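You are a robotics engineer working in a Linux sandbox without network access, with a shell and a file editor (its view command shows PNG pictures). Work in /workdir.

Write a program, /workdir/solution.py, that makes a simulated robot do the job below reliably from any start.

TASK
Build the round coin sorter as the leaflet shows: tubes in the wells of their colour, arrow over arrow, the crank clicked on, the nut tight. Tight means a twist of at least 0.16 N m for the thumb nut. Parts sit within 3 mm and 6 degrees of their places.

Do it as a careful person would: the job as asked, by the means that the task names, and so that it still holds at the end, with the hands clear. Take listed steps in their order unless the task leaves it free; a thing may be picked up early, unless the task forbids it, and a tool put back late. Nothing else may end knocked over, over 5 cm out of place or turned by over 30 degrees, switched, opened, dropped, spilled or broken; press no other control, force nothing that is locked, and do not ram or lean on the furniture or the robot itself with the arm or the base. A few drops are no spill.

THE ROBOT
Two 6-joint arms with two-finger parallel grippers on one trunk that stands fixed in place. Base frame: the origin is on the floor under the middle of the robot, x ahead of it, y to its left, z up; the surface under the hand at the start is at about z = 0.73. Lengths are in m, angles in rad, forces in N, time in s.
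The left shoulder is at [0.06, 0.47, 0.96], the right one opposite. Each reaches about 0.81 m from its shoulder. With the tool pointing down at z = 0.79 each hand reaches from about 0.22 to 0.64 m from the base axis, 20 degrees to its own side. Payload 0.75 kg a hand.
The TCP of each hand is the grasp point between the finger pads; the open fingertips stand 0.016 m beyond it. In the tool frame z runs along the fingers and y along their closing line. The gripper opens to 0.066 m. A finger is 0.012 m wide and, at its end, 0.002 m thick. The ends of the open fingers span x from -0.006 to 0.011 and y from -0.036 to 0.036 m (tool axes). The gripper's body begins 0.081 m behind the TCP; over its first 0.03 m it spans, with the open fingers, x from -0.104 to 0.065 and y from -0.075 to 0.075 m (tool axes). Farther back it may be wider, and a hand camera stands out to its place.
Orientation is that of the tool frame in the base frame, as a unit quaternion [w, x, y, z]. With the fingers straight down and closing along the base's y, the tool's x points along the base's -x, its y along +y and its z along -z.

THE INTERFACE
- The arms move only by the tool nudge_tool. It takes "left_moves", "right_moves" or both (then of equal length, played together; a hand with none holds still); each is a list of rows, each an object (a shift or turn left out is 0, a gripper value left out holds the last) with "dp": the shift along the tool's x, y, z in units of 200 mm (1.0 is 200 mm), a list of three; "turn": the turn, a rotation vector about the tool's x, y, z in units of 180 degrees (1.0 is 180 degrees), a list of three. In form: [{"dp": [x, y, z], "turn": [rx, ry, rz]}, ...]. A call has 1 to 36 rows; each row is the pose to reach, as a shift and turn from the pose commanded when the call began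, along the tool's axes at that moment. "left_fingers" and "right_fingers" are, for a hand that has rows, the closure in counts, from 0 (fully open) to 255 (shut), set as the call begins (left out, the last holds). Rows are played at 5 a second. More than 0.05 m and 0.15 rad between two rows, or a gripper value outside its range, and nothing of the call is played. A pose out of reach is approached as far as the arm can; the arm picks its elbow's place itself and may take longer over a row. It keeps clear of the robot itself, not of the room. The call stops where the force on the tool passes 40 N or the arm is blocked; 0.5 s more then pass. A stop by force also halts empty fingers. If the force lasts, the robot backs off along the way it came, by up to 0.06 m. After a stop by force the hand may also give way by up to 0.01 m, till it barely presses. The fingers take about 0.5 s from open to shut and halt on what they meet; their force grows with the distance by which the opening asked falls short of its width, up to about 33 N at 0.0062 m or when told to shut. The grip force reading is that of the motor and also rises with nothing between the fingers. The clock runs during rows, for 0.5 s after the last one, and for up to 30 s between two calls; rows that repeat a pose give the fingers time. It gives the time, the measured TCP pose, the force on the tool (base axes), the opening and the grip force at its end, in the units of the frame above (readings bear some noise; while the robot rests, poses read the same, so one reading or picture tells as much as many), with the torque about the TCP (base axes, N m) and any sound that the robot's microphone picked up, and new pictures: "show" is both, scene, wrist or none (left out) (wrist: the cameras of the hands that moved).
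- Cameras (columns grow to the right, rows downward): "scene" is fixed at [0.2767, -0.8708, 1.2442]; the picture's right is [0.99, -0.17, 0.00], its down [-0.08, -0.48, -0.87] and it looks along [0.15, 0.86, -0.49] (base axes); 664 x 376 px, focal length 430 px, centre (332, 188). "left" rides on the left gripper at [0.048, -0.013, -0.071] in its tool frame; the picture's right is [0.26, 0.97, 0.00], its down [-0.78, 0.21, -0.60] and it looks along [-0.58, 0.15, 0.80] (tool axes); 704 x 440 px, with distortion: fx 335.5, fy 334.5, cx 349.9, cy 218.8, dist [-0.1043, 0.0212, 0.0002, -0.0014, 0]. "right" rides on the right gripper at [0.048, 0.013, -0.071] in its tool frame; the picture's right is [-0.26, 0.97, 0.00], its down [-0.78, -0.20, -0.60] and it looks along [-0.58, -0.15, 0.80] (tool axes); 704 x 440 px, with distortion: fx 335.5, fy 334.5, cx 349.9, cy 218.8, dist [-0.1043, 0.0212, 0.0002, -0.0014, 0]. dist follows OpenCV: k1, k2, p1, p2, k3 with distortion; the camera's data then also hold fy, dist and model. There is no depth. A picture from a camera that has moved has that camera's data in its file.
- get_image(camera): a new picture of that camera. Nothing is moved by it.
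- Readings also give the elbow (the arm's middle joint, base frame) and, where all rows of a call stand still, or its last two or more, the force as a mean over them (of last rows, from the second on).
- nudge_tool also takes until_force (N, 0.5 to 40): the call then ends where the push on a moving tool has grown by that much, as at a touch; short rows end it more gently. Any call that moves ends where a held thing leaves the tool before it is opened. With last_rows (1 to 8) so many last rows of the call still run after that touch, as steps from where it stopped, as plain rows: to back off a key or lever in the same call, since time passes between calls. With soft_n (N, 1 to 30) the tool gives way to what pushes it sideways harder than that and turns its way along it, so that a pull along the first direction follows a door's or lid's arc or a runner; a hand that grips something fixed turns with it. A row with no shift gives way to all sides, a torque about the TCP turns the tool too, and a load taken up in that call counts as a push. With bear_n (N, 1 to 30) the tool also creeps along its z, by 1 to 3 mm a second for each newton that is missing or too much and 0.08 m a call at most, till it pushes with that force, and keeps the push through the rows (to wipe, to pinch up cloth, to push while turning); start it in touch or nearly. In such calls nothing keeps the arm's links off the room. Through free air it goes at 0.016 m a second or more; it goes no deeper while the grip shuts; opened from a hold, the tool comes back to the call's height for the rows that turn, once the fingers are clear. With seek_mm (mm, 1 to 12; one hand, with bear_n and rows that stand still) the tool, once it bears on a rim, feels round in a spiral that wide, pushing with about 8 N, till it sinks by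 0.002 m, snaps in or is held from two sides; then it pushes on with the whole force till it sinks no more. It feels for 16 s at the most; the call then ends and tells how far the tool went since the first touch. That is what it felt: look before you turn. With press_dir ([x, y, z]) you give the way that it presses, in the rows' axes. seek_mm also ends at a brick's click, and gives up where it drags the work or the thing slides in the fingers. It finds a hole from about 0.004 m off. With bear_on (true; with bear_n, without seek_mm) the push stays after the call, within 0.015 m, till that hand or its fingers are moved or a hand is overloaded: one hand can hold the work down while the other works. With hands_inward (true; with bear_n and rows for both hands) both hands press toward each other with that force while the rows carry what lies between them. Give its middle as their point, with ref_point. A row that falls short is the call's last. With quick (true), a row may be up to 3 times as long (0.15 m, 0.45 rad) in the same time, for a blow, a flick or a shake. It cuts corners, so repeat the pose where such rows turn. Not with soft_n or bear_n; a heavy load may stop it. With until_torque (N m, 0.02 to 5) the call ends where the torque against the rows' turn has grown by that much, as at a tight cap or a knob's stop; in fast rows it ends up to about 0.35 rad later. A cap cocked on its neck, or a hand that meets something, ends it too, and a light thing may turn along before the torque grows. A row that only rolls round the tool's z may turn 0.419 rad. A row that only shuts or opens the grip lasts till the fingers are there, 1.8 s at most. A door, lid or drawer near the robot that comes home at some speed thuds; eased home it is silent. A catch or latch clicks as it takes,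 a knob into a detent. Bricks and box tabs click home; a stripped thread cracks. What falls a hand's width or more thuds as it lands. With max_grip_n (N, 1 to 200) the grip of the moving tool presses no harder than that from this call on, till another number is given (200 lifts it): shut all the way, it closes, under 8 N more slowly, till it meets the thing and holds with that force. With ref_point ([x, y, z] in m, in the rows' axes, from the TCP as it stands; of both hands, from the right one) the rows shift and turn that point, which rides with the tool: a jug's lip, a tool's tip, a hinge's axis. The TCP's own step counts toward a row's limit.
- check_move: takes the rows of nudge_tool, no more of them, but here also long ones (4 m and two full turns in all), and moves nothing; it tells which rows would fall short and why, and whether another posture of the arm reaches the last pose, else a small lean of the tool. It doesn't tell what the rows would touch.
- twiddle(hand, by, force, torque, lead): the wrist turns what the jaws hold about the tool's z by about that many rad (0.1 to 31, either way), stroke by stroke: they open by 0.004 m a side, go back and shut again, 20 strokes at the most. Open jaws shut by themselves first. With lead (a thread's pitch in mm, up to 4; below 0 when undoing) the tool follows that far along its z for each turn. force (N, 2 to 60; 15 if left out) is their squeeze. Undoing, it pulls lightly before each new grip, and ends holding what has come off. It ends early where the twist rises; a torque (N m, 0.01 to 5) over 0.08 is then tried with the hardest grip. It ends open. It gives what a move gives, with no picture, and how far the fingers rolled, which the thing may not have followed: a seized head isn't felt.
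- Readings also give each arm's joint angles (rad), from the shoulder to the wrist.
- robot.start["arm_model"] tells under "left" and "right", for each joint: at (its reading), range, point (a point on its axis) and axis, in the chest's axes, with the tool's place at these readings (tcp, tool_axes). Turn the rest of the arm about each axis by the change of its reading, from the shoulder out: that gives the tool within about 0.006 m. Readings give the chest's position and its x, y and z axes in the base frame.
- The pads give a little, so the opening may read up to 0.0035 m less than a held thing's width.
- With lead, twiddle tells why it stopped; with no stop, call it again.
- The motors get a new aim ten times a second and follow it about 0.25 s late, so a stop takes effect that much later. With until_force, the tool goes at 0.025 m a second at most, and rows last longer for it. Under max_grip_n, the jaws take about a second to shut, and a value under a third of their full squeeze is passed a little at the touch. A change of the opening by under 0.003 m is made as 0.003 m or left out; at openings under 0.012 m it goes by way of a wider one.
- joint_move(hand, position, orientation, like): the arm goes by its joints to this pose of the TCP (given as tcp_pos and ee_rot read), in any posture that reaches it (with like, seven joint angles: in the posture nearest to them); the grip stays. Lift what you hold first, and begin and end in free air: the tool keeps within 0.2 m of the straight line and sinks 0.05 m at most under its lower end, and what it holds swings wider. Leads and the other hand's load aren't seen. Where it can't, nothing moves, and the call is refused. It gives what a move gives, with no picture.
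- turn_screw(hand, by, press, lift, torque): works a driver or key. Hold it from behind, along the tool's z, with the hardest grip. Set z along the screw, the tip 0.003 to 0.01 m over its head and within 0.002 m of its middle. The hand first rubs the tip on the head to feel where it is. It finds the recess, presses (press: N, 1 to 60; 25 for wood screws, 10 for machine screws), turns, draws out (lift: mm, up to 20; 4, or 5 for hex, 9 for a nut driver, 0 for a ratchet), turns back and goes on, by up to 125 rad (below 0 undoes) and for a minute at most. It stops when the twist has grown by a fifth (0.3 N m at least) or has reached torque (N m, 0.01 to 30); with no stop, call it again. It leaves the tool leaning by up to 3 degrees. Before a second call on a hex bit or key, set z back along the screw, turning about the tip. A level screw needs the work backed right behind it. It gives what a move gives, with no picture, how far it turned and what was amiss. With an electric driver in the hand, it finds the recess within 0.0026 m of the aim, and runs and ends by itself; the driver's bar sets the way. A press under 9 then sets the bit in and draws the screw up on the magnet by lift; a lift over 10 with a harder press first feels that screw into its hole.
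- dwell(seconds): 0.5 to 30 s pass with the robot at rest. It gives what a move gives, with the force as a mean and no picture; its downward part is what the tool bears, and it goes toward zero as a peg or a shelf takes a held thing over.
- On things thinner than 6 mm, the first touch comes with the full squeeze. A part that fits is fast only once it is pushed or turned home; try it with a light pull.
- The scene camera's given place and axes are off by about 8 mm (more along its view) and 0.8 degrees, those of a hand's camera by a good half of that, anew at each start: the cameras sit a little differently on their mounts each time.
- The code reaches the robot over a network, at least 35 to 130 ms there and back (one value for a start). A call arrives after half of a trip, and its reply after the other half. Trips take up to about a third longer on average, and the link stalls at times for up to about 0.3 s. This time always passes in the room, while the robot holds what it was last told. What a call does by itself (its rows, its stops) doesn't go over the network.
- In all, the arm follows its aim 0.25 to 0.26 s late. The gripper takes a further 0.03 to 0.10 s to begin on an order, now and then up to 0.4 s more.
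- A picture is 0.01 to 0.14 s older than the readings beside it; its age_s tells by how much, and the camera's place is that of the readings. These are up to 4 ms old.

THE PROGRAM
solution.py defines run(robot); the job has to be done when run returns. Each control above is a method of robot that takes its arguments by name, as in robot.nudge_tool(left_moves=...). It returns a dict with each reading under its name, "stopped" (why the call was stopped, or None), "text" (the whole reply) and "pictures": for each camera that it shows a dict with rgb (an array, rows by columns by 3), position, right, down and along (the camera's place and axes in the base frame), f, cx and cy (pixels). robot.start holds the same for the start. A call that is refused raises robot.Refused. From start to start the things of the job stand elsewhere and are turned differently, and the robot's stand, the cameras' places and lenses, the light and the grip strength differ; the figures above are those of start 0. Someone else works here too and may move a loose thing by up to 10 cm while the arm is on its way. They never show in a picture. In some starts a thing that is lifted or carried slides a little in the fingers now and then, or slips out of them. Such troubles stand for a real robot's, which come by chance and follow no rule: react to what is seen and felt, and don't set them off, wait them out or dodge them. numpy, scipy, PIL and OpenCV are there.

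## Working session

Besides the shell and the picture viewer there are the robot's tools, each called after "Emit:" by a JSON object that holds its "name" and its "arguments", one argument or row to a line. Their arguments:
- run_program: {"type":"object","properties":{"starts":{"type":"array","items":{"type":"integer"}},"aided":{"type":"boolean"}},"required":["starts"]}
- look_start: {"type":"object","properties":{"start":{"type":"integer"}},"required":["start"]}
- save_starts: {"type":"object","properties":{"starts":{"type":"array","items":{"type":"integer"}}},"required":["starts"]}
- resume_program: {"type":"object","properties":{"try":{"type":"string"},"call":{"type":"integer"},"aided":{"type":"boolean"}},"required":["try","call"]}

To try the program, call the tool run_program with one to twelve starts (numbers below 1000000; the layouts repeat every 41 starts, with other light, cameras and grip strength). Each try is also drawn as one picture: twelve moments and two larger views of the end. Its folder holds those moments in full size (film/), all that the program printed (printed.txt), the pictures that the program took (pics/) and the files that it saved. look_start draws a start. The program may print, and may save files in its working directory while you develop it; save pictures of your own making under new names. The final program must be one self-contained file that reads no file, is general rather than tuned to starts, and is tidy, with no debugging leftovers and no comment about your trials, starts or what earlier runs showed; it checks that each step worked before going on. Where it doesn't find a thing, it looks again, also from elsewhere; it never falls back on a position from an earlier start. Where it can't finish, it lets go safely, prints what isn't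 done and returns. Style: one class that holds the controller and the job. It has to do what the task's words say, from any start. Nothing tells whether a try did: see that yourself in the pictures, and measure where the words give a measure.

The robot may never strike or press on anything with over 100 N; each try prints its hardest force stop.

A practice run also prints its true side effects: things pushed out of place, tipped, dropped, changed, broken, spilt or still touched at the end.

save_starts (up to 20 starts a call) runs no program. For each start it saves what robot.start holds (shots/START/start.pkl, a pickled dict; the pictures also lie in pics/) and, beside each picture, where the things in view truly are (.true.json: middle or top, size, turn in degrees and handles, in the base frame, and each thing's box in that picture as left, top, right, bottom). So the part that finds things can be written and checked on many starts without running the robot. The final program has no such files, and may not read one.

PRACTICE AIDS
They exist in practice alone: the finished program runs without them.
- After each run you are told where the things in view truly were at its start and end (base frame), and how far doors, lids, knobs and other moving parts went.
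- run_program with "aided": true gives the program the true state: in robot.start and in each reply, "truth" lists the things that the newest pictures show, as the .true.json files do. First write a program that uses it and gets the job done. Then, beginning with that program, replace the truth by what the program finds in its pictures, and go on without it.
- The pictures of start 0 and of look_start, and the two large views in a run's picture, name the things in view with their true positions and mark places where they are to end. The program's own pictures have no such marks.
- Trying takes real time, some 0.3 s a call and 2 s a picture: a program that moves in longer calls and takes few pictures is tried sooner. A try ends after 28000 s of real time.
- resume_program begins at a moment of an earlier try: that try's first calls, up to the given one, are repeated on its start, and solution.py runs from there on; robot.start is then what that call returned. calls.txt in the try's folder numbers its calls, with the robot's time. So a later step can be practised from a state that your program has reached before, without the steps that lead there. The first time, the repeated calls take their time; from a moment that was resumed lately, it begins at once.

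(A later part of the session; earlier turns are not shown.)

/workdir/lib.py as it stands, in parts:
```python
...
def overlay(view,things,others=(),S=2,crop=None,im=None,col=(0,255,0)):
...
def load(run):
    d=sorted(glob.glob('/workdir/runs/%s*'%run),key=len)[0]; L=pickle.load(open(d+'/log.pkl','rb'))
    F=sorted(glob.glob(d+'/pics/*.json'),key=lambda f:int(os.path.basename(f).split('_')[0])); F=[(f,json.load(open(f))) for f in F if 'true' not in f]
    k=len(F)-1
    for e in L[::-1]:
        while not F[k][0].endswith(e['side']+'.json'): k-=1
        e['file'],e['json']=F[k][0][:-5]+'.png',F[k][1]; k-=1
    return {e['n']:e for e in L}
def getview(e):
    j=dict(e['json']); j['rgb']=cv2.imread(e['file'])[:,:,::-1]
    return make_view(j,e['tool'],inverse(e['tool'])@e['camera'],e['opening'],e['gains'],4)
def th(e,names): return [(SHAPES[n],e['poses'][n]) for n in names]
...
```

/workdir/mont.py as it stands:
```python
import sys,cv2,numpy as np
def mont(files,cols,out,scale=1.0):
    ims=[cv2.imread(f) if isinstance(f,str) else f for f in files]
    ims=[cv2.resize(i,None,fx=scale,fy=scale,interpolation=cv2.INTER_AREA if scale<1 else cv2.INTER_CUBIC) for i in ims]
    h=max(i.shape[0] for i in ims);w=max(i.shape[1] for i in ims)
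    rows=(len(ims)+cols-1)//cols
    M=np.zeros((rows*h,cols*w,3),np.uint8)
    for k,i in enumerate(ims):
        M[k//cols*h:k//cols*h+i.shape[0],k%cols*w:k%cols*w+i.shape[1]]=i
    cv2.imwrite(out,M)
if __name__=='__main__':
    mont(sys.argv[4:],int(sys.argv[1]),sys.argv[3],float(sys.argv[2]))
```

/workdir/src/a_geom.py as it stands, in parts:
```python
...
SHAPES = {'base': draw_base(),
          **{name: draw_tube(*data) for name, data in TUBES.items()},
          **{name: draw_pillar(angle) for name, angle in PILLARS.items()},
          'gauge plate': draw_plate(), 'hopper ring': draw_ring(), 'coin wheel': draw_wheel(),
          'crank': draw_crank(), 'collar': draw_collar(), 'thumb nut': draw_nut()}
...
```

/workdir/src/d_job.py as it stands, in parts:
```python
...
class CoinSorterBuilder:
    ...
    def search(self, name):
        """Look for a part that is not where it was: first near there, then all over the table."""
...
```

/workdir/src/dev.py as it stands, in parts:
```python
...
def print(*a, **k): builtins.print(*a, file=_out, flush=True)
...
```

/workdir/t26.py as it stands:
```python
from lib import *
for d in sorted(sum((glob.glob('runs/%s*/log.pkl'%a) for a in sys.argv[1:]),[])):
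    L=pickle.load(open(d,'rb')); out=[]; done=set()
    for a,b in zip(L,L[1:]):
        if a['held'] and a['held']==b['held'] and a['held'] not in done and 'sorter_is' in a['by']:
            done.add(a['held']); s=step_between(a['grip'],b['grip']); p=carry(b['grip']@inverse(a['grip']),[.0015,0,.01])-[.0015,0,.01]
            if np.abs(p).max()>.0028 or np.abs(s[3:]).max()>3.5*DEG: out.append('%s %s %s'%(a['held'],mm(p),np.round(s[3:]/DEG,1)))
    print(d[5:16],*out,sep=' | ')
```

Emit:
{"name": "run_program", "arguments": {
  "starts": [42,44,49,51,52,53,54,55,56,57,58,59]
}}

```text
start 42: the program ran to its end; ended at 537 s after 296 calls; force stops 0; side effects: none; picture: runs/032_start42/film.png
truly, at the start (base frame, m): round coin sorter base middle [0.519, -0.094, 0.741], turned -89.0 degrees; five pence tube middle [0.45, 0.278, 0.771], turned -90.0 degrees; one penny tube middle [0.37, 0.344, 0.771], turned -90.0 degrees; twenty pence tube middle [0.45, 0.146, 0.771], turned -90.0 degrees; one pound tube middle [0.37, 0.212, 0.771], turned -90.0 degrees; ten pence tube middle [0.45, 0.344, 0.771], turned -90.0 degrees; two pence tube middle [0.37, 0.278, 0.771], turned -90.0 degrees; fifty pence tube middle [0.37, 0.146, 0.771], turned -90.0 degrees; two pound tube middle [0.45, 0.212, 0.771], turned -90.0 degrees; pillar middle [0.555, 0.2, 0.78], turned -90.0 degrees; pillar middle [0.62, 0.2, 0.78], turned -90.0 degrees; pillar middle [0.555, 0.14, 0.78], turned -90.0 degrees; pillar middle [0.62, 0.14, 0.78], turned -90.0 degrees; gauge plate middle [0.561, -0.322, 0.766], turned -89.0 degrees; hopper ring middle [0.39, -0.428, 0.746], turned -89.0 degrees; coin wheel middle [0.59, 0.307, 0.747], turned -90.0 degrees
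truly, at the end (base frame, m): round coin sorter base middle [0.409, -0.036, 0.741], turned -95.0 degrees; five pence tube middle [0.362, -0.052, 0.773], turned -94.0 degrees; one penny tube middle [0.388, -0.083, 0.773], turned -95.0 degrees; twenty pence tube middle [0.426, -0.086, 0.773], turned -95.0 degrees; one pound tube middle [0.457, -0.061, 0.773], turned -95.0 degrees; ten pence tube middle [0.45, 0.344, 0.771], turned -90.0 degrees; two pence tube middle [0.435, 0.01, 0.773], turned -96.0 degrees; fifty pence tube middle [0.395, 0.014, 0.773], turned -107.0 degrees; two pound tube middle [0.365, -0.011, 0.773], turned -94.0 degrees; pillar middle [0.62, 0.2, 0.78], turned -90.0 degrees; pillar middle [0.62, 0.14, 0.78], turned -90.0 degrees; gauge plate middle [0.561, -0.322, 0.766], turned -89.0 degrees; hopper ring middle [0.39, -0.428, 0.746], turned -89.0 degrees; coin wheel middle [0.59, 0.307, 0.747], turned -90.0 degrees; collar middle [0.352, -0.287, 0.739], turned -89.0 degrees; crank middle [0.432, -0.291, 0.754], turned -89.0 degrees
FAILED RuntimeError('the white tube could not be put in')
real 597 s built 8

start 44: the program ran to its end; ended at 1043 s after 587 calls; force stops 0; side effects: none; picture: runs/032_start44/film.png
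truly, at the start (base frame, m): round coin sorter base middle [0.465, 0.035, 0.741], turned -91.0 degrees; five pence tube middle [0.4, 0.378, 0.771], turned -90.0 degrees; one penny tube middle [0.32, 0.444, 0.771], turned -90.0 degrees; twenty pence tube middle [0.4, 0.246, 0.771], turned -90.0 degrees; one pound tube middle [0.32, 0.312, 0.771], turned -90.0 degrees; ten pence tube middle [0.4, 0.444, 0.771], turned -90.0 degrees; two pence tube middle [0.32, 0.378, 0.771], turned -90.0 degrees; fifty pence tube middle [0.32, 0.246, 0.771], turned -90.0 degrees; two pound tube middle [0.4, 0.312, 0.771], turned -90.0 degrees; pillar middle [0.505, 0.3, 0.78], turned -90.0 degrees; pillar middle [0.57, 0.3, 0.78], turned -90.0 degrees; pillar middle [0.505, 0.24, 0.78], turned -90.0 degrees; pillar middle [0.57, 0.24, 0.78], turned -90.0 degrees; gauge plate middle [0.519, -0.22, 0.766], turned -88.0 degrees; hopper ring middle [0.349, -0.327, 0.746], turned -88.0 degrees; coin wheel middle [0.54, 0.407, 0.747], turned -90.0 degrees
truly, at the end (base frame, m): round coin sorter base middle [0.363, 0.017, 0.741], turned -89.0 degrees; five pence tube middle [0.318, -0.003, 0.773], turned -88.0 degrees; one penny tube middle [0.347, -0.031, 0.773], turned -91.0 degrees; twenty pence tube middle [0.387, -0.03, 0.773], turned -104.0 degrees; one pound tube middle [0.415, -0.002, 0.773], turned -87.0 degrees; ten pence tube middle [0.414, 0.038, 0.773], turned -90.0 degrees; two pence tube middle [0.385, 0.065, 0.773], turned -90.0 degrees; fifty pence tube middle [0.345, 0.065, 0.773], turned -103.0 degrees; two pound tube middle [0.318, 0.036, 0.773], turned -88.0 degrees; pillar middle [0.429, -0.044, 0.784], turned -76.0 degrees; pillar middle [0.305, -0.047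, 0.784], turned -102.0 degrees; pillar middle [0.427, 0.08, 0.784], turned -69.0 degrees; pillar middle [0.302, 0.078, 0.784], turned -100.0 degrees; gauge plate middle [0.357, 0.018, 0.848], turned -89.0 degrees; hopper ring middle [0.365, 0.018, 0.832], turned -89.0 degrees; coin wheel middle [0.365, 0.018, 0.833], turned -90.0 degrees
real 1407 s built 19

start 49: the program ran to its end; ended at 1015 s after 584 calls; force stops 0; side effects: none; picture: runs/032_start49/film.png
truly, at the start (base frame, m): round coin sorter base middle [0.508, -0.042, 0.741], turned -85.0 degrees; five pence tube middle [0.45, 0.328, 0.771], turned -90.0 degrees; one penny tube middle [0.37, 0.394, 0.771], turned -90.0 degrees; twenty pence tube middle [0.45, 0.196, 0.771], turned -90.0 degrees; one pound tube middle [0.37, 0.262, 0.771], turned -90.0 degrees; ten pence tube middle [0.45, 0.394, 0.771], turned -90.0 degrees; two pence tube middle [0.37, 0.328, 0.771], turned -90.0 degrees; fifty pence tube middle [0.37, 0.196, 0.771], turned -90.0 degrees; two pound tube middle [0.45, 0.262, 0.771], turned -90.0 degrees; pillar middle [0.555, 0.25, 0.78], turned -90.0 degrees; pillar middle [0.62, 0.25, 0.78], turned -90.0 degrees; pillar middle [0.555, 0.19, 0.78], turned -90.0 degrees; pillar middle [0.62, 0.19, 0.78], turned -90.0 degrees; gauge plate middle [0.57, -0.275, 0.766], turned -92.0 degrees; hopper ring middle [0.394, -0.373, 0.746], turned -92.0 degrees; coin wheel middle [0.59, 0.357, 0.747], turned -90.0 degrees
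truly, at the end (base frame, m): round coin sorter base middle [0.411, 0.034, 0.741], turned -95.0 degrees; five pence tube middle [0.363, 0.018, 0.773], turned -94.0 degrees; one penny tube middle [0.389, -0.013, 0.773], turned -84.0 degrees; twenty pence tube middle [0.429, -0.016, 0.773], turned -106.0 degrees; one pound tube middle [0.459, 0.01, 0.773], turned -93.0 degrees; ten pence tube middle [0.463, 0.049, 0.773], turned -95.0 degrees; two pence tube middle [0.436, 0.08, 0.773], turned -94.0 degrees; fifty pence tube middle [0.397, 0.083, 0.773], turned -96.0 degrees; two pound tube middle [0.367, 0.058, 0.773], turned -90.0 degrees; pillar middle [0.47, -0.034, 0.784], turned -108.0 degrees; pillar middle [0.346, -0.023, 0.784], turned -62.0 degrees; pillar middle [0.48, 0.091, 0.784], turned -83.0 degrees; pillar middle [0.356, 0.101, 0.784], turned -82.0 degrees; gauge plate middle [0.405, 0.035, 0.848], turned -94.0 degrees; hopper ring middle [0.413, 0.034, 0.832], turned -94.0 degrees; coin wheel middle [0.413, 0.034, 0.833], turned -90.0 degrees
real 1315 s built 19

start 51: the program ran to its end; ended at 738 s after 413 calls; force stops 0; side effects: none; picture: runs/032_start51/film.png
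truly, at the start (base frame, m): round coin sorter base middle [0.503, 0.059, 0.741], turned -92.0 degrees; five pence tube middle [0.45, 0.428, 0.771], turned -90.0 degrees; one penny tube middle [0.37, 0.494, 0.771], turned -90.0 degrees; twenty pence tube middle [0.45, 0.296, 0.771], turned -90.0 degrees; one pound tube middle [0.37, 0.362, 0.771], turned -90.0 degrees; ten pence tube middle [0.45, 0.494, 0.771], turned -90.0 degrees; two pence tube middle [0.37, 0.428, 0.771], turned -90.0 degrees; fifty pence tube middle [0.37, 0.296, 0.771], turned -90.0 degrees; two pound tube middle [0.45, 0.362, 0.771], turned -90.0 degrees; pillar middle [0.555, 0.35, 0.78], turned -90.0 degrees; pillar middle [0.62, 0.35, 0.78], turned -90.0 degrees; pillar middle [0.555, 0.29, 0.78], turned -90.0 degrees; pillar middle [0.62, 0.29, 0.78], turned -90.0 degrees; gauge plate middle [0.562, -0.148, 0.766], turned -92.0 degrees; hopper ring middle [0.385, -0.245, 0.746], turned -92.0 degrees; coin wheel middle [0.59, 0.457, 0.747], turned -90.0 degrees
truly, at the end (base frame, m): round coin sorter base middle [0.395, 0.059, 0.741], turned -90.0 degrees; five pence tube middle [0.35, 0.039, 0.773], turned -91.0 degrees; one penny tube middle [0.377, 0.01, 0.773], turned -91.0 degrees; twenty pence tube middle [0.418, 0.01, 0.773], turned -91.0 degrees; one pound tube middle [0.446, 0.039, 0.773], turned -90.0 degrees; ten pence tube middle [0.446, 0.079, 0.773], turned -90.0 degrees; two pence tube middle [0.417, 0.107, 0.773], turned -90.0 degrees; fifty pence tube middle [0.377, 0.107, 0.773], turned -91.0 degrees; two pound tube middle [0.349, 0.079, 0.773], turned -90.0 degrees; pillar middle [0.46, -0.003, 0.784], turned -90.0 degrees; pillar middle [0.348, -0.107,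 0.741], turned 59.0 degrees; pillar middle [0.46, 0.121, 0.784], turned -91.0 degrees; pillar middle [0.619, 0.289, 0.78], turned -90.0 degrees; gauge plate middle [0.562, -0.148, 0.766], turned -92.0 degrees; hopper ring middle [0.385, -0.245, 0.746], turned -92.0 degrees; coin wheel middle [0.59, 0.457, 0.747], turned -90.0 degrees
FAILED RuntimeError('the third pillar was not found')
real 785 s built 11

start 52: the program ran to its end; ended at 1045 s after 597 calls; force stops 0; side effects: none; picture: runs/032_start52/film.png
truly, at the start (base frame, m): round coin sorter base middle [0.507, -0.036, 0.741], turned -85.0 degrees; five pence tube middle [0.45, 0.328, 0.771], turned -90.0 degrees; one penny tube middle [0.37, 0.394, 0.771], turned -90.0 degrees; twenty pence tube middle [0.45, 0.196, 0.771], turned -90.0 degrees; one pound tube middle [0.37, 0.262, 0.771], turned -90.0 degrees; ten pence tube middle [0.45, 0.394, 0.771], turned -90.0 degrees; two pence tube middle [0.37, 0.328, 0.771], turned -90.0 degrees; fifty pence tube middle [0.37, 0.196, 0.771], turned -90.0 degrees; two pound tube middle [0.45, 0.262, 0.771], turned -90.0 degrees; pillar middle [0.555, 0.25, 0.78], turned -90.0 degrees; pillar middle [0.62, 0.25, 0.78], turned -90.0 degrees; pillar middle [0.555, 0.19, 0.78], turned -90.0 degrees; pillar middle [0.62, 0.19, 0.78], turned -90.0 degrees; gauge plate middle [0.569, -0.267, 0.766], turned -87.0 degrees; hopper ring middle [0.4, -0.377, 0.746], turned -87.0 degrees; coin wheel middle [0.59, 0.357, 0.747], turned -90.0 degrees
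truly, at the end (base frame, m): round coin sorter base middle [0.416, 0.036, 0.741], turned -93.0 degrees; five pence tube middle [0.37, 0.018, 0.773], turned -91.0 degrees; one penny tube middle [0.397, -0.012, 0.773], turned -92.0 degrees; twenty pence tube middle [0.436, -0.012, 0.773], turned -92.0 degrees; one pound tube middle [0.466, 0.014, 0.773], turned -90.0 degrees; ten pence tube middle [0.467, 0.054, 0.773], turned -92.0 degrees; two pence tube middle [0.441, 0.083, 0.773], turned -92.0 degrees; fifty pence tube middle [0.402, 0.085, 0.773], turned -94.0 degrees; two pound tube middle [0.372, 0.058, 0.773], turned -91.0 degrees; pillar middle [0.478, -0.029, 0.784], turned -102.0 degrees; pillar middle [0.483, 0.095, 0.784], turned -80.0 degrees; pillar middle [0.354, -0.023, 0.784], turned -103.0 degrees; pillar middle [0.359, 0.101, 0.784], turned -80.0 degrees; gauge plate middle [0.411, 0.037, 0.848], turned -93.0 degrees; hopper ring middle [0.419, 0.036, 0.832], turned -93.0 degrees; coin wheel middle [0.419, 0.036, 0.833], turned -91.0 degrees
real 1396 s built 19

start 53: the program ran to its end; ended at 1033 s after 568 calls; force stops 0; side effects: none; picture: runs/032_start53/film.png
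truly, at the start (base frame, m): round coin sorter base middle [0.507, -0.047, 0.741], turned -92.0 degrees; five pence tube middle [0.45, 0.328, 0.771], turned -90.0 degrees; one penny tube middle [0.37, 0.394, 0.771], turned -90.0 degrees; twenty pence tube middle [0.45, 0.196, 0.771], turned -90.0 degrees; one pound tube middle [0.37, 0.262, 0.771], turned -90.0 degrees; ten pence tube middle [0.45, 0.394, 0.771], turned -90.0 degrees; two pence tube middle [0.37, 0.328, 0.771], turned -90.0 degrees; fifty pence tube middle [0.37, 0.196, 0.771], turned -90.0 degrees; two pound tube middle [0.45, 0.262, 0.771], turned -90.0 degrees; pillar middle [0.555, 0.25, 0.78], turned -90.0 degrees; pillar middle [0.62, 0.25, 0.78], turned -90.0 degrees; pillar middle [0.555, 0.19, 0.78], turned -90.0 degrees; pillar middle [0.62, 0.19, 0.78], turned -90.0 degrees; gauge plate middle [0.562, -0.303, 0.766], turned -92.0 degrees; hopper ring middle [0.385, -0.4, 0.746], turned -92.0 degrees; coin wheel middle [0.59, 0.357, 0.747], turned -90.0 degrees
truly, at the end (base frame, m): round coin sorter base middle [0.401, 0.029, 0.741], turned -95.0 degrees; five pence tube middle [0.354, 0.013, 0.773], turned -94.0 degrees; one penny tube middle [0.379, -0.017, 0.773], turned -94.0 degrees; twenty pence tube middle [0.419, -0.021, 0.773], turned -95.0 degrees; one pound tube middle [0.45, 0.004, 0.773], turned -94.0 degrees; ten pence tube middle [0.453, 0.044, 0.773], turned -96.0 degrees; two pence tube middle [0.428, 0.074, 0.773], turned -96.0 degrees; fifty pence tube middle [0.387, 0.078, 0.773], turned -96.0 degrees; two pound tube middle [0.357, 0.053, 0.773], turned -94.0 degrees; pillar middle [0.46, -0.039, 0.784], turned -85.0 degrees; pillar middle [0.335, -0.027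, 0.784], turned -104.0 degrees; pillar middle [0.471, 0.086, 0.784], turned -60.0 degrees; pillar middle [0.347, 0.097, 0.784], turned -109.0 degrees; gauge plate middle [0.395, 0.029, 0.848], turned -95.0 degrees; hopper ring middle [0.403, 0.029, 0.832], turned -95.0 degrees; coin wheel middle [0.404, 0.028, 0.833], turned -93.0 degrees
real 1348 s built 19

start 54: the program ran to its end; ended at 977 s after 564 calls; force stops 0; side effects: none; picture: runs/032_start54/film.png
truly, at the start (base frame, m): round coin sorter base middle [0.468, 0.021, 0.741], turned -93.0 degrees; five pence tube middle [0.4, 0.378, 0.771], turned -90.0 degrees; one penny tube middle [0.32, 0.444, 0.771], turned -90.0 degrees; twenty pence tube middle [0.4, 0.246, 0.771], turned -90.0 degrees; one pound tube middle [0.32, 0.312, 0.771], turned -90.0 degrees; ten pence tube middle [0.4, 0.444, 0.771], turned -90.0 degrees; two pence tube middle [0.32, 0.378, 0.771], turned -90.0 degrees; fifty pence tube middle [0.32, 0.246, 0.771], turned -90.0 degrees; two pound tube middle [0.4, 0.312, 0.771], turned -90.0 degrees; pillar middle [0.505, 0.3, 0.78], turned -90.0 degrees; pillar middle [0.57, 0.3, 0.78], turned -90.0 degrees; pillar middle [0.505, 0.24, 0.78], turned -90.0 degrees; pillar middle [0.57, 0.24, 0.78], turned -90.0 degrees; gauge plate middle [0.524, -0.193, 0.766], turned -91.0 degrees; hopper ring middle [0.348, -0.29, 0.746], turned -91.0 degrees; coin wheel middle [0.54, 0.407, 0.747], turned -90.0 degrees
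truly, at the end (base frame, m): round coin sorter base middle [0.366, 0.017, 0.741], turned -90.0 degrees; five pence tube middle [0.32, -0.003, 0.773], turned -89.0 degrees; one penny tube middle [0.349, -0.031, 0.773], turned -90.0 degrees; twenty pence tube middle [0.389, -0.031, 0.773], turned -90.0 degrees; one pound tube middle [0.417, -0.003, 0.773], turned -88.0 degrees; ten pence tube middle [0.416, 0.037, 0.773], turned -90.0 degrees; two pence tube middle [0.388, 0.065, 0.773], turned -89.0 degrees; fifty pence tube middle [0.348, 0.065, 0.773], turned -90.0 degrees; two pound tube middle [0.321, 0.036, 0.773], turned -89.0 degrees; pillar middle [0.43, -0.045, 0.784], turned -80.0 degrees; pillar middle [0.307, -0.046, 0.784], turned -102.0 degrees; pillar middle [0.43, 0.079, 0.784], turned -98.0 degrees; pillar middle [0.307, 0.079, 0.784], turned -102.0 degrees; gauge plate middle [0.361, 0.017, 0.848], turned -90.0 degrees; hopper ring middle [0.369, 0.017, 0.832], turned -90.0 degrees; coin wheel middle [0.369, 0.017, 0.833], turned -90.0 degrees
real 1280 s built 19

start 55: the program ran to its end; ended at 1004 s after 587 calls; force stops 0; side effects: none; picture: runs/032_start55/film.png
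truly, at the start (base frame, m): round coin sorter base middle [0.439, -0.033, 0.741], turned -83.0 degrees; five pence tube middle [0.4, 0.328, 0.771], turned -90.0 degrees; one penny tube middle [0.32, 0.394, 0.771], turned -90.0 degrees; twenty pence tube middle [0.4, 0.196, 0.771], turned -90.0 degrees; one pound tube middle [0.32, 0.262, 0.771], turned -90.0 degrees; ten pence tube middle [0.4, 0.394, 0.771], turned -90.0 degrees; two pence tube middle [0.32, 0.328, 0.771], turned -90.0 degrees; fifty pence tube middle [0.32, 0.196, 0.771], turned -90.0 degrees; two pound tube middle [0.4, 0.262, 0.771], turned -90.0 degrees; pillar middle [0.505, 0.25, 0.78], turned -90.0 degrees; pillar middle [0.57, 0.25, 0.78], turned -90.0 degrees; pillar middle [0.505, 0.19, 0.78], turned -90.0 degrees; pillar middle [0.57, 0.19, 0.78], turned -90.0 degrees; gauge plate middle [0.506, -0.276, 0.766], turned -90.0 degrees; hopper ring middle [0.331, -0.377, 0.746], turned -90.0 degrees; coin wheel middle [0.54, 0.357, 0.747], turned -90.0 degrees
truly, at the end (base frame, m): round coin sorter base middle [0.35, 0.013, 0.741], turned -94.0 degrees; five pence tube middle [0.304, -0.005, 0.773], turned -90.0 degrees; one penny tube middle [0.33, -0.034, 0.773], turned -92.0 degrees; twenty pence tube middle [0.369, -0.037, 0.773], turned -94.0 degrees; one pound tube middle [0.4, -0.01, 0.773], turned -92.0 degrees; ten pence tube middle [0.402, 0.029, 0.773], turned -94.0 degrees; two pence tube middle [0.376, 0.059, 0.773], turned -94.0 degrees; fifty pence tube middle [0.335, 0.062, 0.773], turned -94.0 degrees; two pound tube middle [0.307, 0.036, 0.773], turned -93.0 degrees; pillar middle [0.411, -0.054, 0.784], turned -105.0 degrees; pillar middle [0.287, -0.046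, 0.784], turned -85.0 degrees; pillar middle [0.419, 0.071, 0.784], turned -110.0 degrees; pillar middle [0.295, 0.079, 0.784], turned -105.0 degrees; gauge plate middle [0.344, 0.013, 0.848], turned -93.0 degrees; hopper ring middle [0.353, 0.013, 0.832], turned -94.0 degrees; coin wheel middle [0.352, 0.013, 0.833], turned -96.0 degrees
real 1285 s built 19

start 56: the program ran to its end; ended at 1042 s after 599 calls; force stops 0; side effects: none; picture: runs/032_start56/film.png
truly, at the start (base frame, m): round coin sorter base middle [0.434, -0.028, 0.741], turned -101.0 degrees; five pence tube middle [0.4, 0.328, 0.771], turned -90.0 degrees; one penny tube middle [0.32, 0.394, 0.771], turned -90.0 degrees; twenty pence tube middle [0.4, 0.196, 0.771], turned -90.0 degrees; one pound tube middle [0.32, 0.262, 0.771], turned -90.0 degrees; ten pence tube middle [0.4, 0.394, 0.771], turned -90.0 degrees; two pence tube middle [0.32, 0.328, 0.771], turned -90.0 degrees; fifty pence tube middle [0.32, 0.196, 0.771], turned -90.0 degrees; two pound tube middle [0.4, 0.262, 0.771], turned -90.0 degrees; pillar middle [0.505, 0.25, 0.78], turned -90.0 degrees; pillar middle [0.57, 0.25, 0.78], turned -90.0 degrees; pillar middle [0.505, 0.19, 0.78], turned -90.0 degrees; pillar middle [0.57, 0.19, 0.78], turned -90.0 degrees; gauge plate middle [0.514, -0.249, 0.766], turned -92.0 degrees; hopper ring middle [0.337, -0.346, 0.746], turned -92.0 degrees; coin wheel middle [0.54, 0.357, 0.747], turned -90.0 degrees
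truly, at the end (base frame, m): round coin sorter base middle [0.356, 0.013, 0.741], turned -97.0 degrees; five pence tube middle [0.308, -0.002, 0.773], turned -94.0 degrees; twenty pence tube middle [0.373, -0.037, 0.773], turned -96.0 degrees; one pound tube middle [0.404, -0.013, 0.773], turned -96.0 degrees; ten pence tube middle [0.409, 0.026, 0.773], turned -96.0 degrees; two pence tube middle [0.384, 0.058, 0.773], turned -97.0 degrees; fifty pence tube middle [0.345, 0.063, 0.773], turned -96.0 degrees; two pound tube middle [0.313, 0.038, 0.773], turned -96.0 degrees; pillar middle [0.414, -0.057, 0.784], turned -62.0 degrees; pillar middle [0.29, -0.042, 0.784], turned -83.0 degrees; pillar middle [0.428, 0.067, 0.784], turned -106.0 degrees; pillar middle [0.304, 0.081, 0.784], turned -123.0 degrees; gauge plate middle [0.35, 0.014, 0.848], turned -97.0 degrees; hopper ring middle [0.358, 0.013, 0.832], turned -97.0 degrees; coin wheel middle [0.358, 0.013, 0.833], turned -93.0 degrees; collar middle [0.358, 0.013, 0.859], turned 119.0 degrees
real 1453 s built 19

start 57: the program ran to its end; ended at 1054 s after 567 calls; force stops 0; side effects: none; picture: runs/032_start57/film.png
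truly, at the start (base frame, m): round coin sorter base middle [0.457, 0.122, 0.741], turned -87.0 degrees; five pence tube middle [0.4, 0.478, 0.771], turned -90.0 degrees; one penny tube middle [0.32, 0.544, 0.771], turned -90.0 degrees; twenty pence tube middle [0.4, 0.346, 0.771], turned -90.0 degrees; one pound tube middle [0.32, 0.412, 0.771], turned -90.0 degrees; ten pence tube middle [0.4, 0.544, 0.771], turned -90.0 degrees; two pence tube middle [0.32, 0.478, 0.771], turned -90.0 degrees; fifty pence tube middle [0.32, 0.346, 0.771], turned -90.0 degrees; two pound tube middle [0.4, 0.412, 0.771], turned -90.0 degrees; pillar middle [0.505, 0.4, 0.78], turned -90.0 degrees; pillar middle [0.57, 0.4, 0.78], turned -90.0 degrees; pillar middle [0.505, 0.34, 0.78], turned -90.0 degrees; pillar middle [0.57, 0.34, 0.78], turned -90.0 degrees; gauge plate middle [0.507, -0.117, 0.766], turned -88.0 degrees; hopper ring middle [0.336, -0.224, 0.746], turned -88.0 degrees; coin wheel middle [0.54, 0.507, 0.747], turned -90.0 degrees
truly, at the end (base frame, m): round coin sorter base middle [0.343, 0.081, 0.741], turned -91.0 degrees; five pence tube middle [0.297, 0.062, 0.773], turned -92.0 degrees; one pound tube middle [0.394, 0.059, 0.773], turned -91.0 degrees; ten pence tube middle [0.394, 0.099, 0.773], turned -95.0 degrees; two pence tube middle [0.366, 0.128, 0.773], turned -94.0 degrees; fifty pence tube middle [0.327, 0.129, 0.773], turned -93.0 degrees; two pound tube middle [0.298, 0.102, 0.773], turned -91.0 degrees; pillar middle [0.406, 0.017, 0.784], turned -101.0 degrees; pillar middle [0.282, 0.02, 0.784], turned -102.0 degrees; pillar middle [0.409, 0.141, 0.784], turned -80.0 degrees; pillar middle [0.284, 0.144, 0.784], turned -80.0 degrees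; gauge plate middle [0.337, 0.081, 0.848], turned -91.0 degrees; hopper ring middle [0.345, 0.081, 0.832], turned -91.0 degrees; coin wheel middle [0.345, 0.081, 0.833], turned -87.0 degrees; collar middle [0.345, 0.081, 0.859], turned 118.0 degrees; crank middle [0.347, 0.055, 0.859], turned -87.0 degrees
real 1435 s built 19

start 58: the program ran to its end; ended at 1030 s after 545 calls; force stops 0; side effects: none; picture: runs/032_start58/film.png
truly, at the start (base frame, m): round coin sorter base middle [0.407, -0.073, 0.741], turned -89.0 degrees; five pence tube middle [0.35, 0.278, 0.771], turned -90.0 degrees; one penny tube middle [0.27, 0.344, 0.771], turned -90.0 degrees; twenty pence tube middle [0.35, 0.146, 0.771], turned -90.0 degrees; one pound tube middle [0.27, 0.212, 0.771], turned -90.0 degrees; ten pence tube middle [0.35, 0.344, 0.771], turned -90.0 degrees; two pence tube middle [0.27, 0.278, 0.771], turned -90.0 degrees; fifty pence tube middle [0.27, 0.146, 0.771], turned -90.0 degrees; two pound tube middle [0.35, 0.212, 0.771], turned -90.0 degrees; pillar middle [0.455, 0.2, 0.78], turned -90.0 degrees; pillar middle [0.52, 0.2, 0.78], turned -90.0 degrees; pillar middle [0.455, 0.14, 0.78], turned -90.0 degrees; pillar middle [0.52, 0.14, 0.78], turned -90.0 degrees; gauge plate middle [0.474, -0.296, 0.766], turned -90.0 degrees; hopper ring middle [0.301, -0.399, 0.746], turned -90.0 degrees; coin wheel middle [0.49, 0.307, 0.747], turned -90.0 degrees
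truly, at the end (base frame, m): round coin sorter base middle [0.31, 0.003, 0.741], turned -93.0 degrees; five pence tube middle [0.264, -0.015, 0.773], turned -95.0 degrees; one penny tube middle [0.29, -0.045, 0.773], turned -95.0 degrees; twenty pence tube middle [0.33, -0.046, 0.773], turned -94.0 degrees; one pound tube middle [0.359, -0.019, 0.773], turned -94.0 degrees; ten pence tube middle [0.362, 0.02, 0.773], turned -92.0 degrees; two pence tube middle [0.335, 0.05, 0.773], turned -93.0 degrees; fifty pence tube middle [0.295, 0.052, 0.773], turned -94.0 degrees; two pound tube middle [0.265, 0.026, 0.773], turned -95.0 degrees; pillar middle [0.371, -0.063, 0.784], turned -97.0 degrees; pillar middle [0.247, -0.055, 0.784], turned -82.0 degrees; pillar middle [0.378, 0.061, 0.784], turned -104.0 degrees; pillar middle [0.254, 0.068, 0.784], turned -104.0 degrees; gauge plate middle [0.304, 0.004, 0.848], turned -93.0 degrees; hopper ring middle [0.313, 0.003, 0.832], turned -93.0 degrees; coin wheel middle [0.313, 0.003, 0.833], turned -95.0 degrees
real 1443 s built 19

start 59: the program ran to its end; ended at 1010 s after 571 calls; force stops 0; side effects: none; picture: runs/032_start59/film.png
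truly, at the start (base frame, m): round coin sorter base middle [0.506, -0.041, 0.741], turned -94.0 degrees; five pence tube middle [0.45, 0.328, 0.771], turned -90.0 degrees; one penny tube middle [0.37, 0.394, 0.771], turned -90.0 degrees; twenty pence tube middle [0.45, 0.196, 0.771], turned -90.0 degrees; one pound tube middle [0.37, 0.262, 0.771], turned -90.0 degrees; ten pence tube middle [0.45, 0.394, 0.771], turned -90.0 degrees; two pence tube middle [0.37, 0.328, 0.771], turned -90.0 degrees; fifty pence tube middle [0.37, 0.196, 0.771], turned -90.0 degrees; two pound tube middle [0.45, 0.262, 0.771], turned -90.0 degrees; pillar middle [0.555, 0.25, 0.78], turned -90.0 degrees; pillar middle [0.62, 0.25, 0.78], turned -90.0 degrees; pillar middle [0.555, 0.19, 0.78], turned -90.0 degrees; pillar middle [0.62, 0.19, 0.78], turned -90.0 degrees; gauge plate middle [0.568, -0.25, 0.766], turned -91.0 degrees; hopper ring middle [0.393, -0.35, 0.746], turned -91.0 degrees; coin wheel middle [0.59, 0.357, 0.747], turned -90.0 degrees
truly, at the end (base frame, m): round coin sorter base middle [0.414, 0.032, 0.741], turned -96.0 degrees; five pence tube middle [0.366, 0.017, 0.773], turned -96.0 degrees; one penny tube middle [0.391, -0.015, 0.773], turned -96.0 degrees; twenty pence tube middle [0.431, -0.019, 0.773], turned -97.0 degrees; one pound tube middle [0.461, 0.006, 0.773], turned -97.0 degrees; ten pence tube middle [0.466, 0.046, 0.773], turned -97.0 degrees; two pence tube middle [0.442, 0.077, 0.773], turned -97.0 degrees; fifty pence tube middle [0.401, 0.081, 0.773], turned -98.0 degrees; two pound tube middle [0.371, 0.057, 0.773], turned -96.0 degrees; pillar middle [0.472, -0.037, 0.784], turned -106.0 degrees; pillar middle [0.348, -0.024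, 0.784], turned -85.0 degrees; pillar middle [0.485, 0.087, 0.784], turned -79.0 degrees; pillar middle [0.362, 0.1, 0.784], turned -108.0 degrees; gauge plate middle [0.408, 0.032, 0.848], turned -96.0 degrees; hopper ring middle [0.416, 0.031, 0.832], turned -96.0 degrees; coin wheel middle [0.417, 0.031, 0.833], turned -97.0 degrees
real 1285 s built 19
```

```bash
cd /workdir; cat > st.py <<'E'
import re,glob,collections,sys
F=sorted(sum((glob.glob('runs/%s*/log.txt'%a) for a in sys.argv[1:]),[]))
for f in F:
    cur=None;R=collections.defaultdict(list);ev=[]
    for l in open(f):
        m=re.search('== checkpoint (.*)',l)
        if m: cur=m.group(1)
        m=re.search(r'lower \(0.005,\) \[(.*?)\]',l)
        if m: R[cur].append('%.0f'%abs(float(m.group(1).split()[2])))
        if re.search('NOT THERE|FIND|None|False|Not done|slip|!!|heard',l) and 'torque grew' not in l and 'roll' not in l and 'snap' not in l and (cur or 'FIND' not in l): ev.append(re.sub(r' +',' ',l.strip())[:70])
    T=[l.split("T ")[1].split()[0] for l in open(f) if ' roll ' in l][-4:]
    print(f[5:-8],'OK' if 'is built and' in open(f).read() else 'FAIL','T',*T,'|',*['%s:%s'%(k.split()[0],'>'.join(v)) for k,v in R.items() if len(v)>1 or int(v[0])>2])
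    for e in ev[:8]: print('      ',e)
E
python3 st.py 032; python3 t26.py 032; sed -n '/checkpoint third/,$p' runs/032_start51/log.txt | grep -v "^ *File\|^    " | cut -c1-250 | head -30
```

```text
032_start42 FAIL T |
       Not done: the white tube could not be put in. Parts not in place: whit
032_start44 OK T 0.03 0.23 0.28 0.27 | green:10>0 teal:11>0
032_start49 OK T 0.03 0.2 0.31 0.37 |
032_start51 FAIL T |
       [338 617] INSPECT third pillar None [1.2 0.8 2.4] [ 2.3 1.1 -0.2] real
       Not done: the third pillar was not found. Parts not in place: third pi
032_start52 OK T 0.0 0.08 0.32 0.36 |
       [293 533] spot second pillar None
032_start53 OK T 0.07 0.11 0.27 0.32 |
       [321 592] grasp fourth pillar False 25.8 14.0
032_start54 OK T 0.05 0.13 0.32 0.38 |
032_start55 OK T 0.28 0.23 0.31 0.29 | green:11>0
032_start56 OK T 0.02 0.1 0.32 0.34 | blue:10>1 hopper:4>1
032_start57 OK T 0.02 0.18 0.36 0.41 | white:10>1
032_start58 OK T 0.13 0.15 0.35 0.34 |
       [436 796] spot collar None
032_start59 OK T 0.05 0.05 0.24 0.3 |
       [322 574] grasp fourth pillar False 25.9 14.0
       [328 582] grasp fourth pillar False 25.9 14.0
032_start42
032_start44 | coin wheel [-1.   0.5  1.3] [0.  0.1 4.7] | thumb nut [-0.2 -0.1  3.8] [-0.2 -0.5  0. ]
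032_start49 | coin wheel [-0.1 -0.4  7. ] [-0.3 -0.1 -0. ]
032_start51 | third pillar [ 3.6 -1.9  9.7] [-1.2 -5.  -0.4]
032_start52
032_start53
032_start54
032_start55 | second pillar [-1.1  0.2 11. ] [ 0. -0. -0.]
032_start56
032_start57
032_start58
032_start59
[308 571] == checkpoint third pillar
[308 571]   plan third pillar left yaw -40 tilt 4 stretch 0.569 0.542
[310 574]   plan third pillar left yaw -40 tilt 4 stretch 0.569 0.542
[311 576]    settle 0 [-0.1  0.   0.5] [ 0.1 -0.1 -0.3]
[313 579]    lower (0.015,) [-0.4 -0.3 -2.4] [0.2 0.2 0. ] off [  1.7 -14.6   6.2  -0.1  -5.6  -7.4] [7.7, -1.4, 3.6] 0.026
[313 579]    settle 0 [-0.4 -0.3 -2.4] [0.2 0.2 0. ]
[314 580]   grasp third pillar True 12.7 14.0
[317 588]   grip n55 s0.71 d[-1.  -0.5  0.8] r[-1.2  1.  -0.5]
[317 588]   sorter n617 s0.81 d[0.1 0.5 0.5] r[-0.2  0.1 -0.2] 
[318 590]    settle 1 [ 0.4  0.  -1.6] [ 0.3 -0.1  0.1]
[321 593]    lower (0.004,) [ 0.3  0.3 -1.4] [0.6 0.5 0.1] off [ -1.5 -23.6  24.5   4.9 -24.3   6.3] [-4.2, 8.9, 1.9] 0.0127
[321 593]    settle 0 [ 0.3  0.3 -1.4] [0.6 0.5 0.1]
[329 602]    lower (0.005,) [ 4.2 -4.5  1.5] [-1.  -0.2 -0.1] off [ 1.7 11.5 10.7  1.1 -1.9 -2.7] [1.8, -1.6, 14.7] 0.0127
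[330 602]   grip n61 s0.61 d[ 1.2 -0.4  0.4] r[-1.6  3.1 -0.2]
[330 602]   sorter n442 s0.78 d[-0.1  0.2 -0. ] r[-0.3  0.1 -0.1] 
[334 607]   sorter n1031 s0.87 d[ 0.5 -0.3 -0.8] r[-0.1  0.1  0.1] 
[336 611]   sorter n946 s0.83 d[-0.2  0.3  0.6] r[-0.1  0.2 -0. ] 
[338 617]   sorter n718 s0.89 d[ 0.1 -0.9 -0.9] r[ 0.  -0.1  0.2] 
[338 617] INSPECT third pillar None [1.2 0.8 2.4] [ 2.3  1.1 -0.2] real 673
[338 617]   plan third pillar right yaw 60 tilt 0 stretch 0.539 0.544
[341 627]   sorter n995 s0.83 d[-0.9  0.8  1. ] r[-0.   0.2 -0.1] 
[341 627]   plan third pillar right yaw 60 tilt 0 stretch 0.539 0.544
Traceback (most recent call last):
RuntimeError: the third pillar was not found
Not done: the third pillar was not found. Parts not in place: third pillar, fourth pillar, gauge plate, hopper ring, coin wheel, crank, collar, thumb nut.
[413 738] == checkpoint end
```

```bash
cd /workdir && cat > t27.py <<'E'
from lib import *
L=load(sys.argv[1]); ims=[]; K=sorted(L)
for n in map(int,sys.argv[2:]):
    e=L[n]; v=getview(e); T=th(e,e['built']); nx=L[K[K.index(n)+1]]
    raw=cv2.resize(np.clip(v.image[:,:,::-1],0,255).astype(np.uint8),None,fx=2.5,fy=2.5,interpolation=cv2.INTER_CUBIC)
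    im=overlay(v,[(SHAPES[e['held']],e['tool']@e['grip'])],T,S=2.5,col=(0,0,255)); im=overlay(v,[(SHAPES[e['held']],e['tool']@nx['grip'])],T,S=2.5,im=im)
    ims.append(np.hstack([raw[120:820,700:1060],im[120:820,700:1060]]))
cv2.imwrite('v/m.png',np.hstack(ims))
E
python3 t27.py 032_start51 317 330
```

```text
(no output)
```

View /workdir/v/m.png

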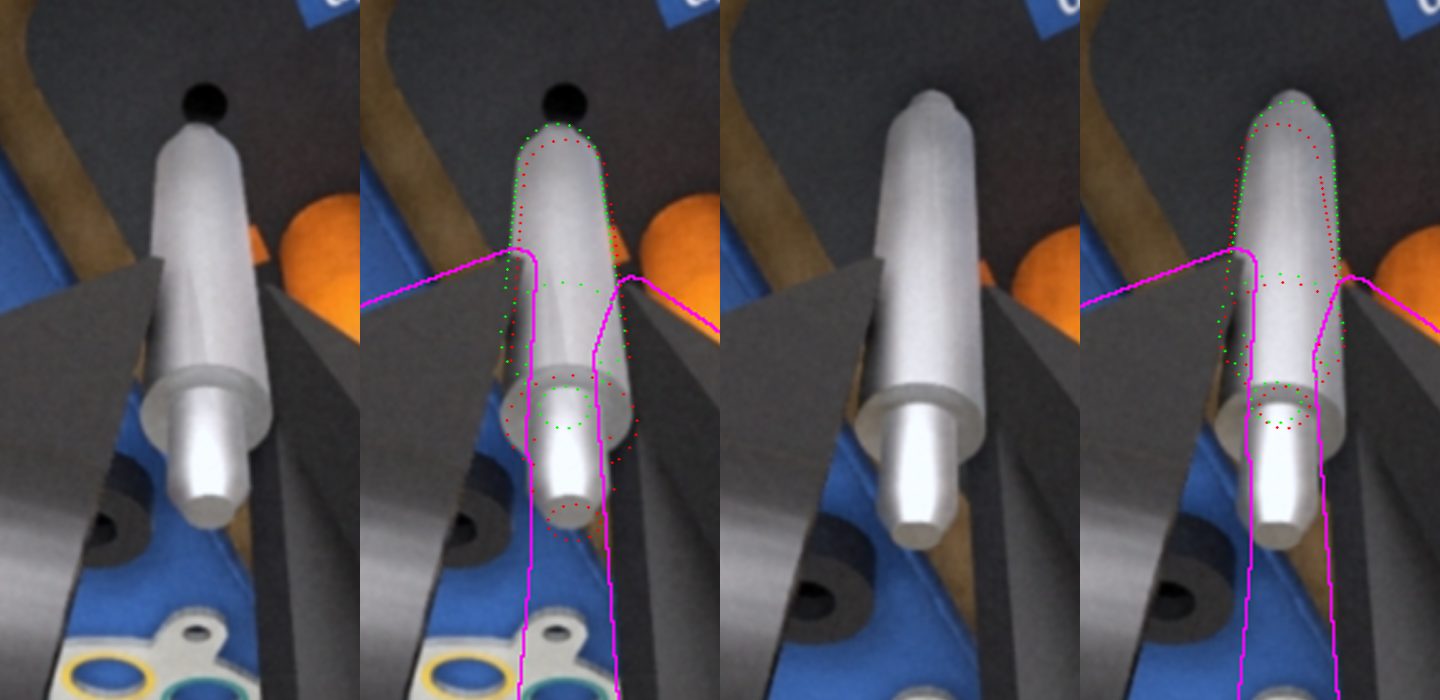

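```bash
cd /workdir && cat > t28.py <<'E'
from lib import *
ims=[]
for run,name in [a.split(':') for a in sys.argv[1:]]:
    L=load(run); K=sorted(L); n=[k for k in K if L[k]['held'] and L[k]['held'].startswith(name)][0]
    e=L[n]; v=getview(e); T=th(e,e['built']); nx=L[K[K.index(n)+1]]
    im=overlay(v,[(SHAPES[e['held']],e['tool']@e['grip'])],T,S=2.5,col=(0,0,255)); im=overlay(v,[(SHAPES[e['held']],e['tool']@nx['grip'])],T,S=2.5,im=im)
    ims.append(im[150:800,780:1010])
cv2.imwrite('v/m.png',np.hstack(ims))
E
python3 t28.py 030_start14:first 030_start19:fourth 031_start43:fourth 031_start45:first 031_start45:third 031_start47:second 032_start55:second
```

```text
(no output)
```

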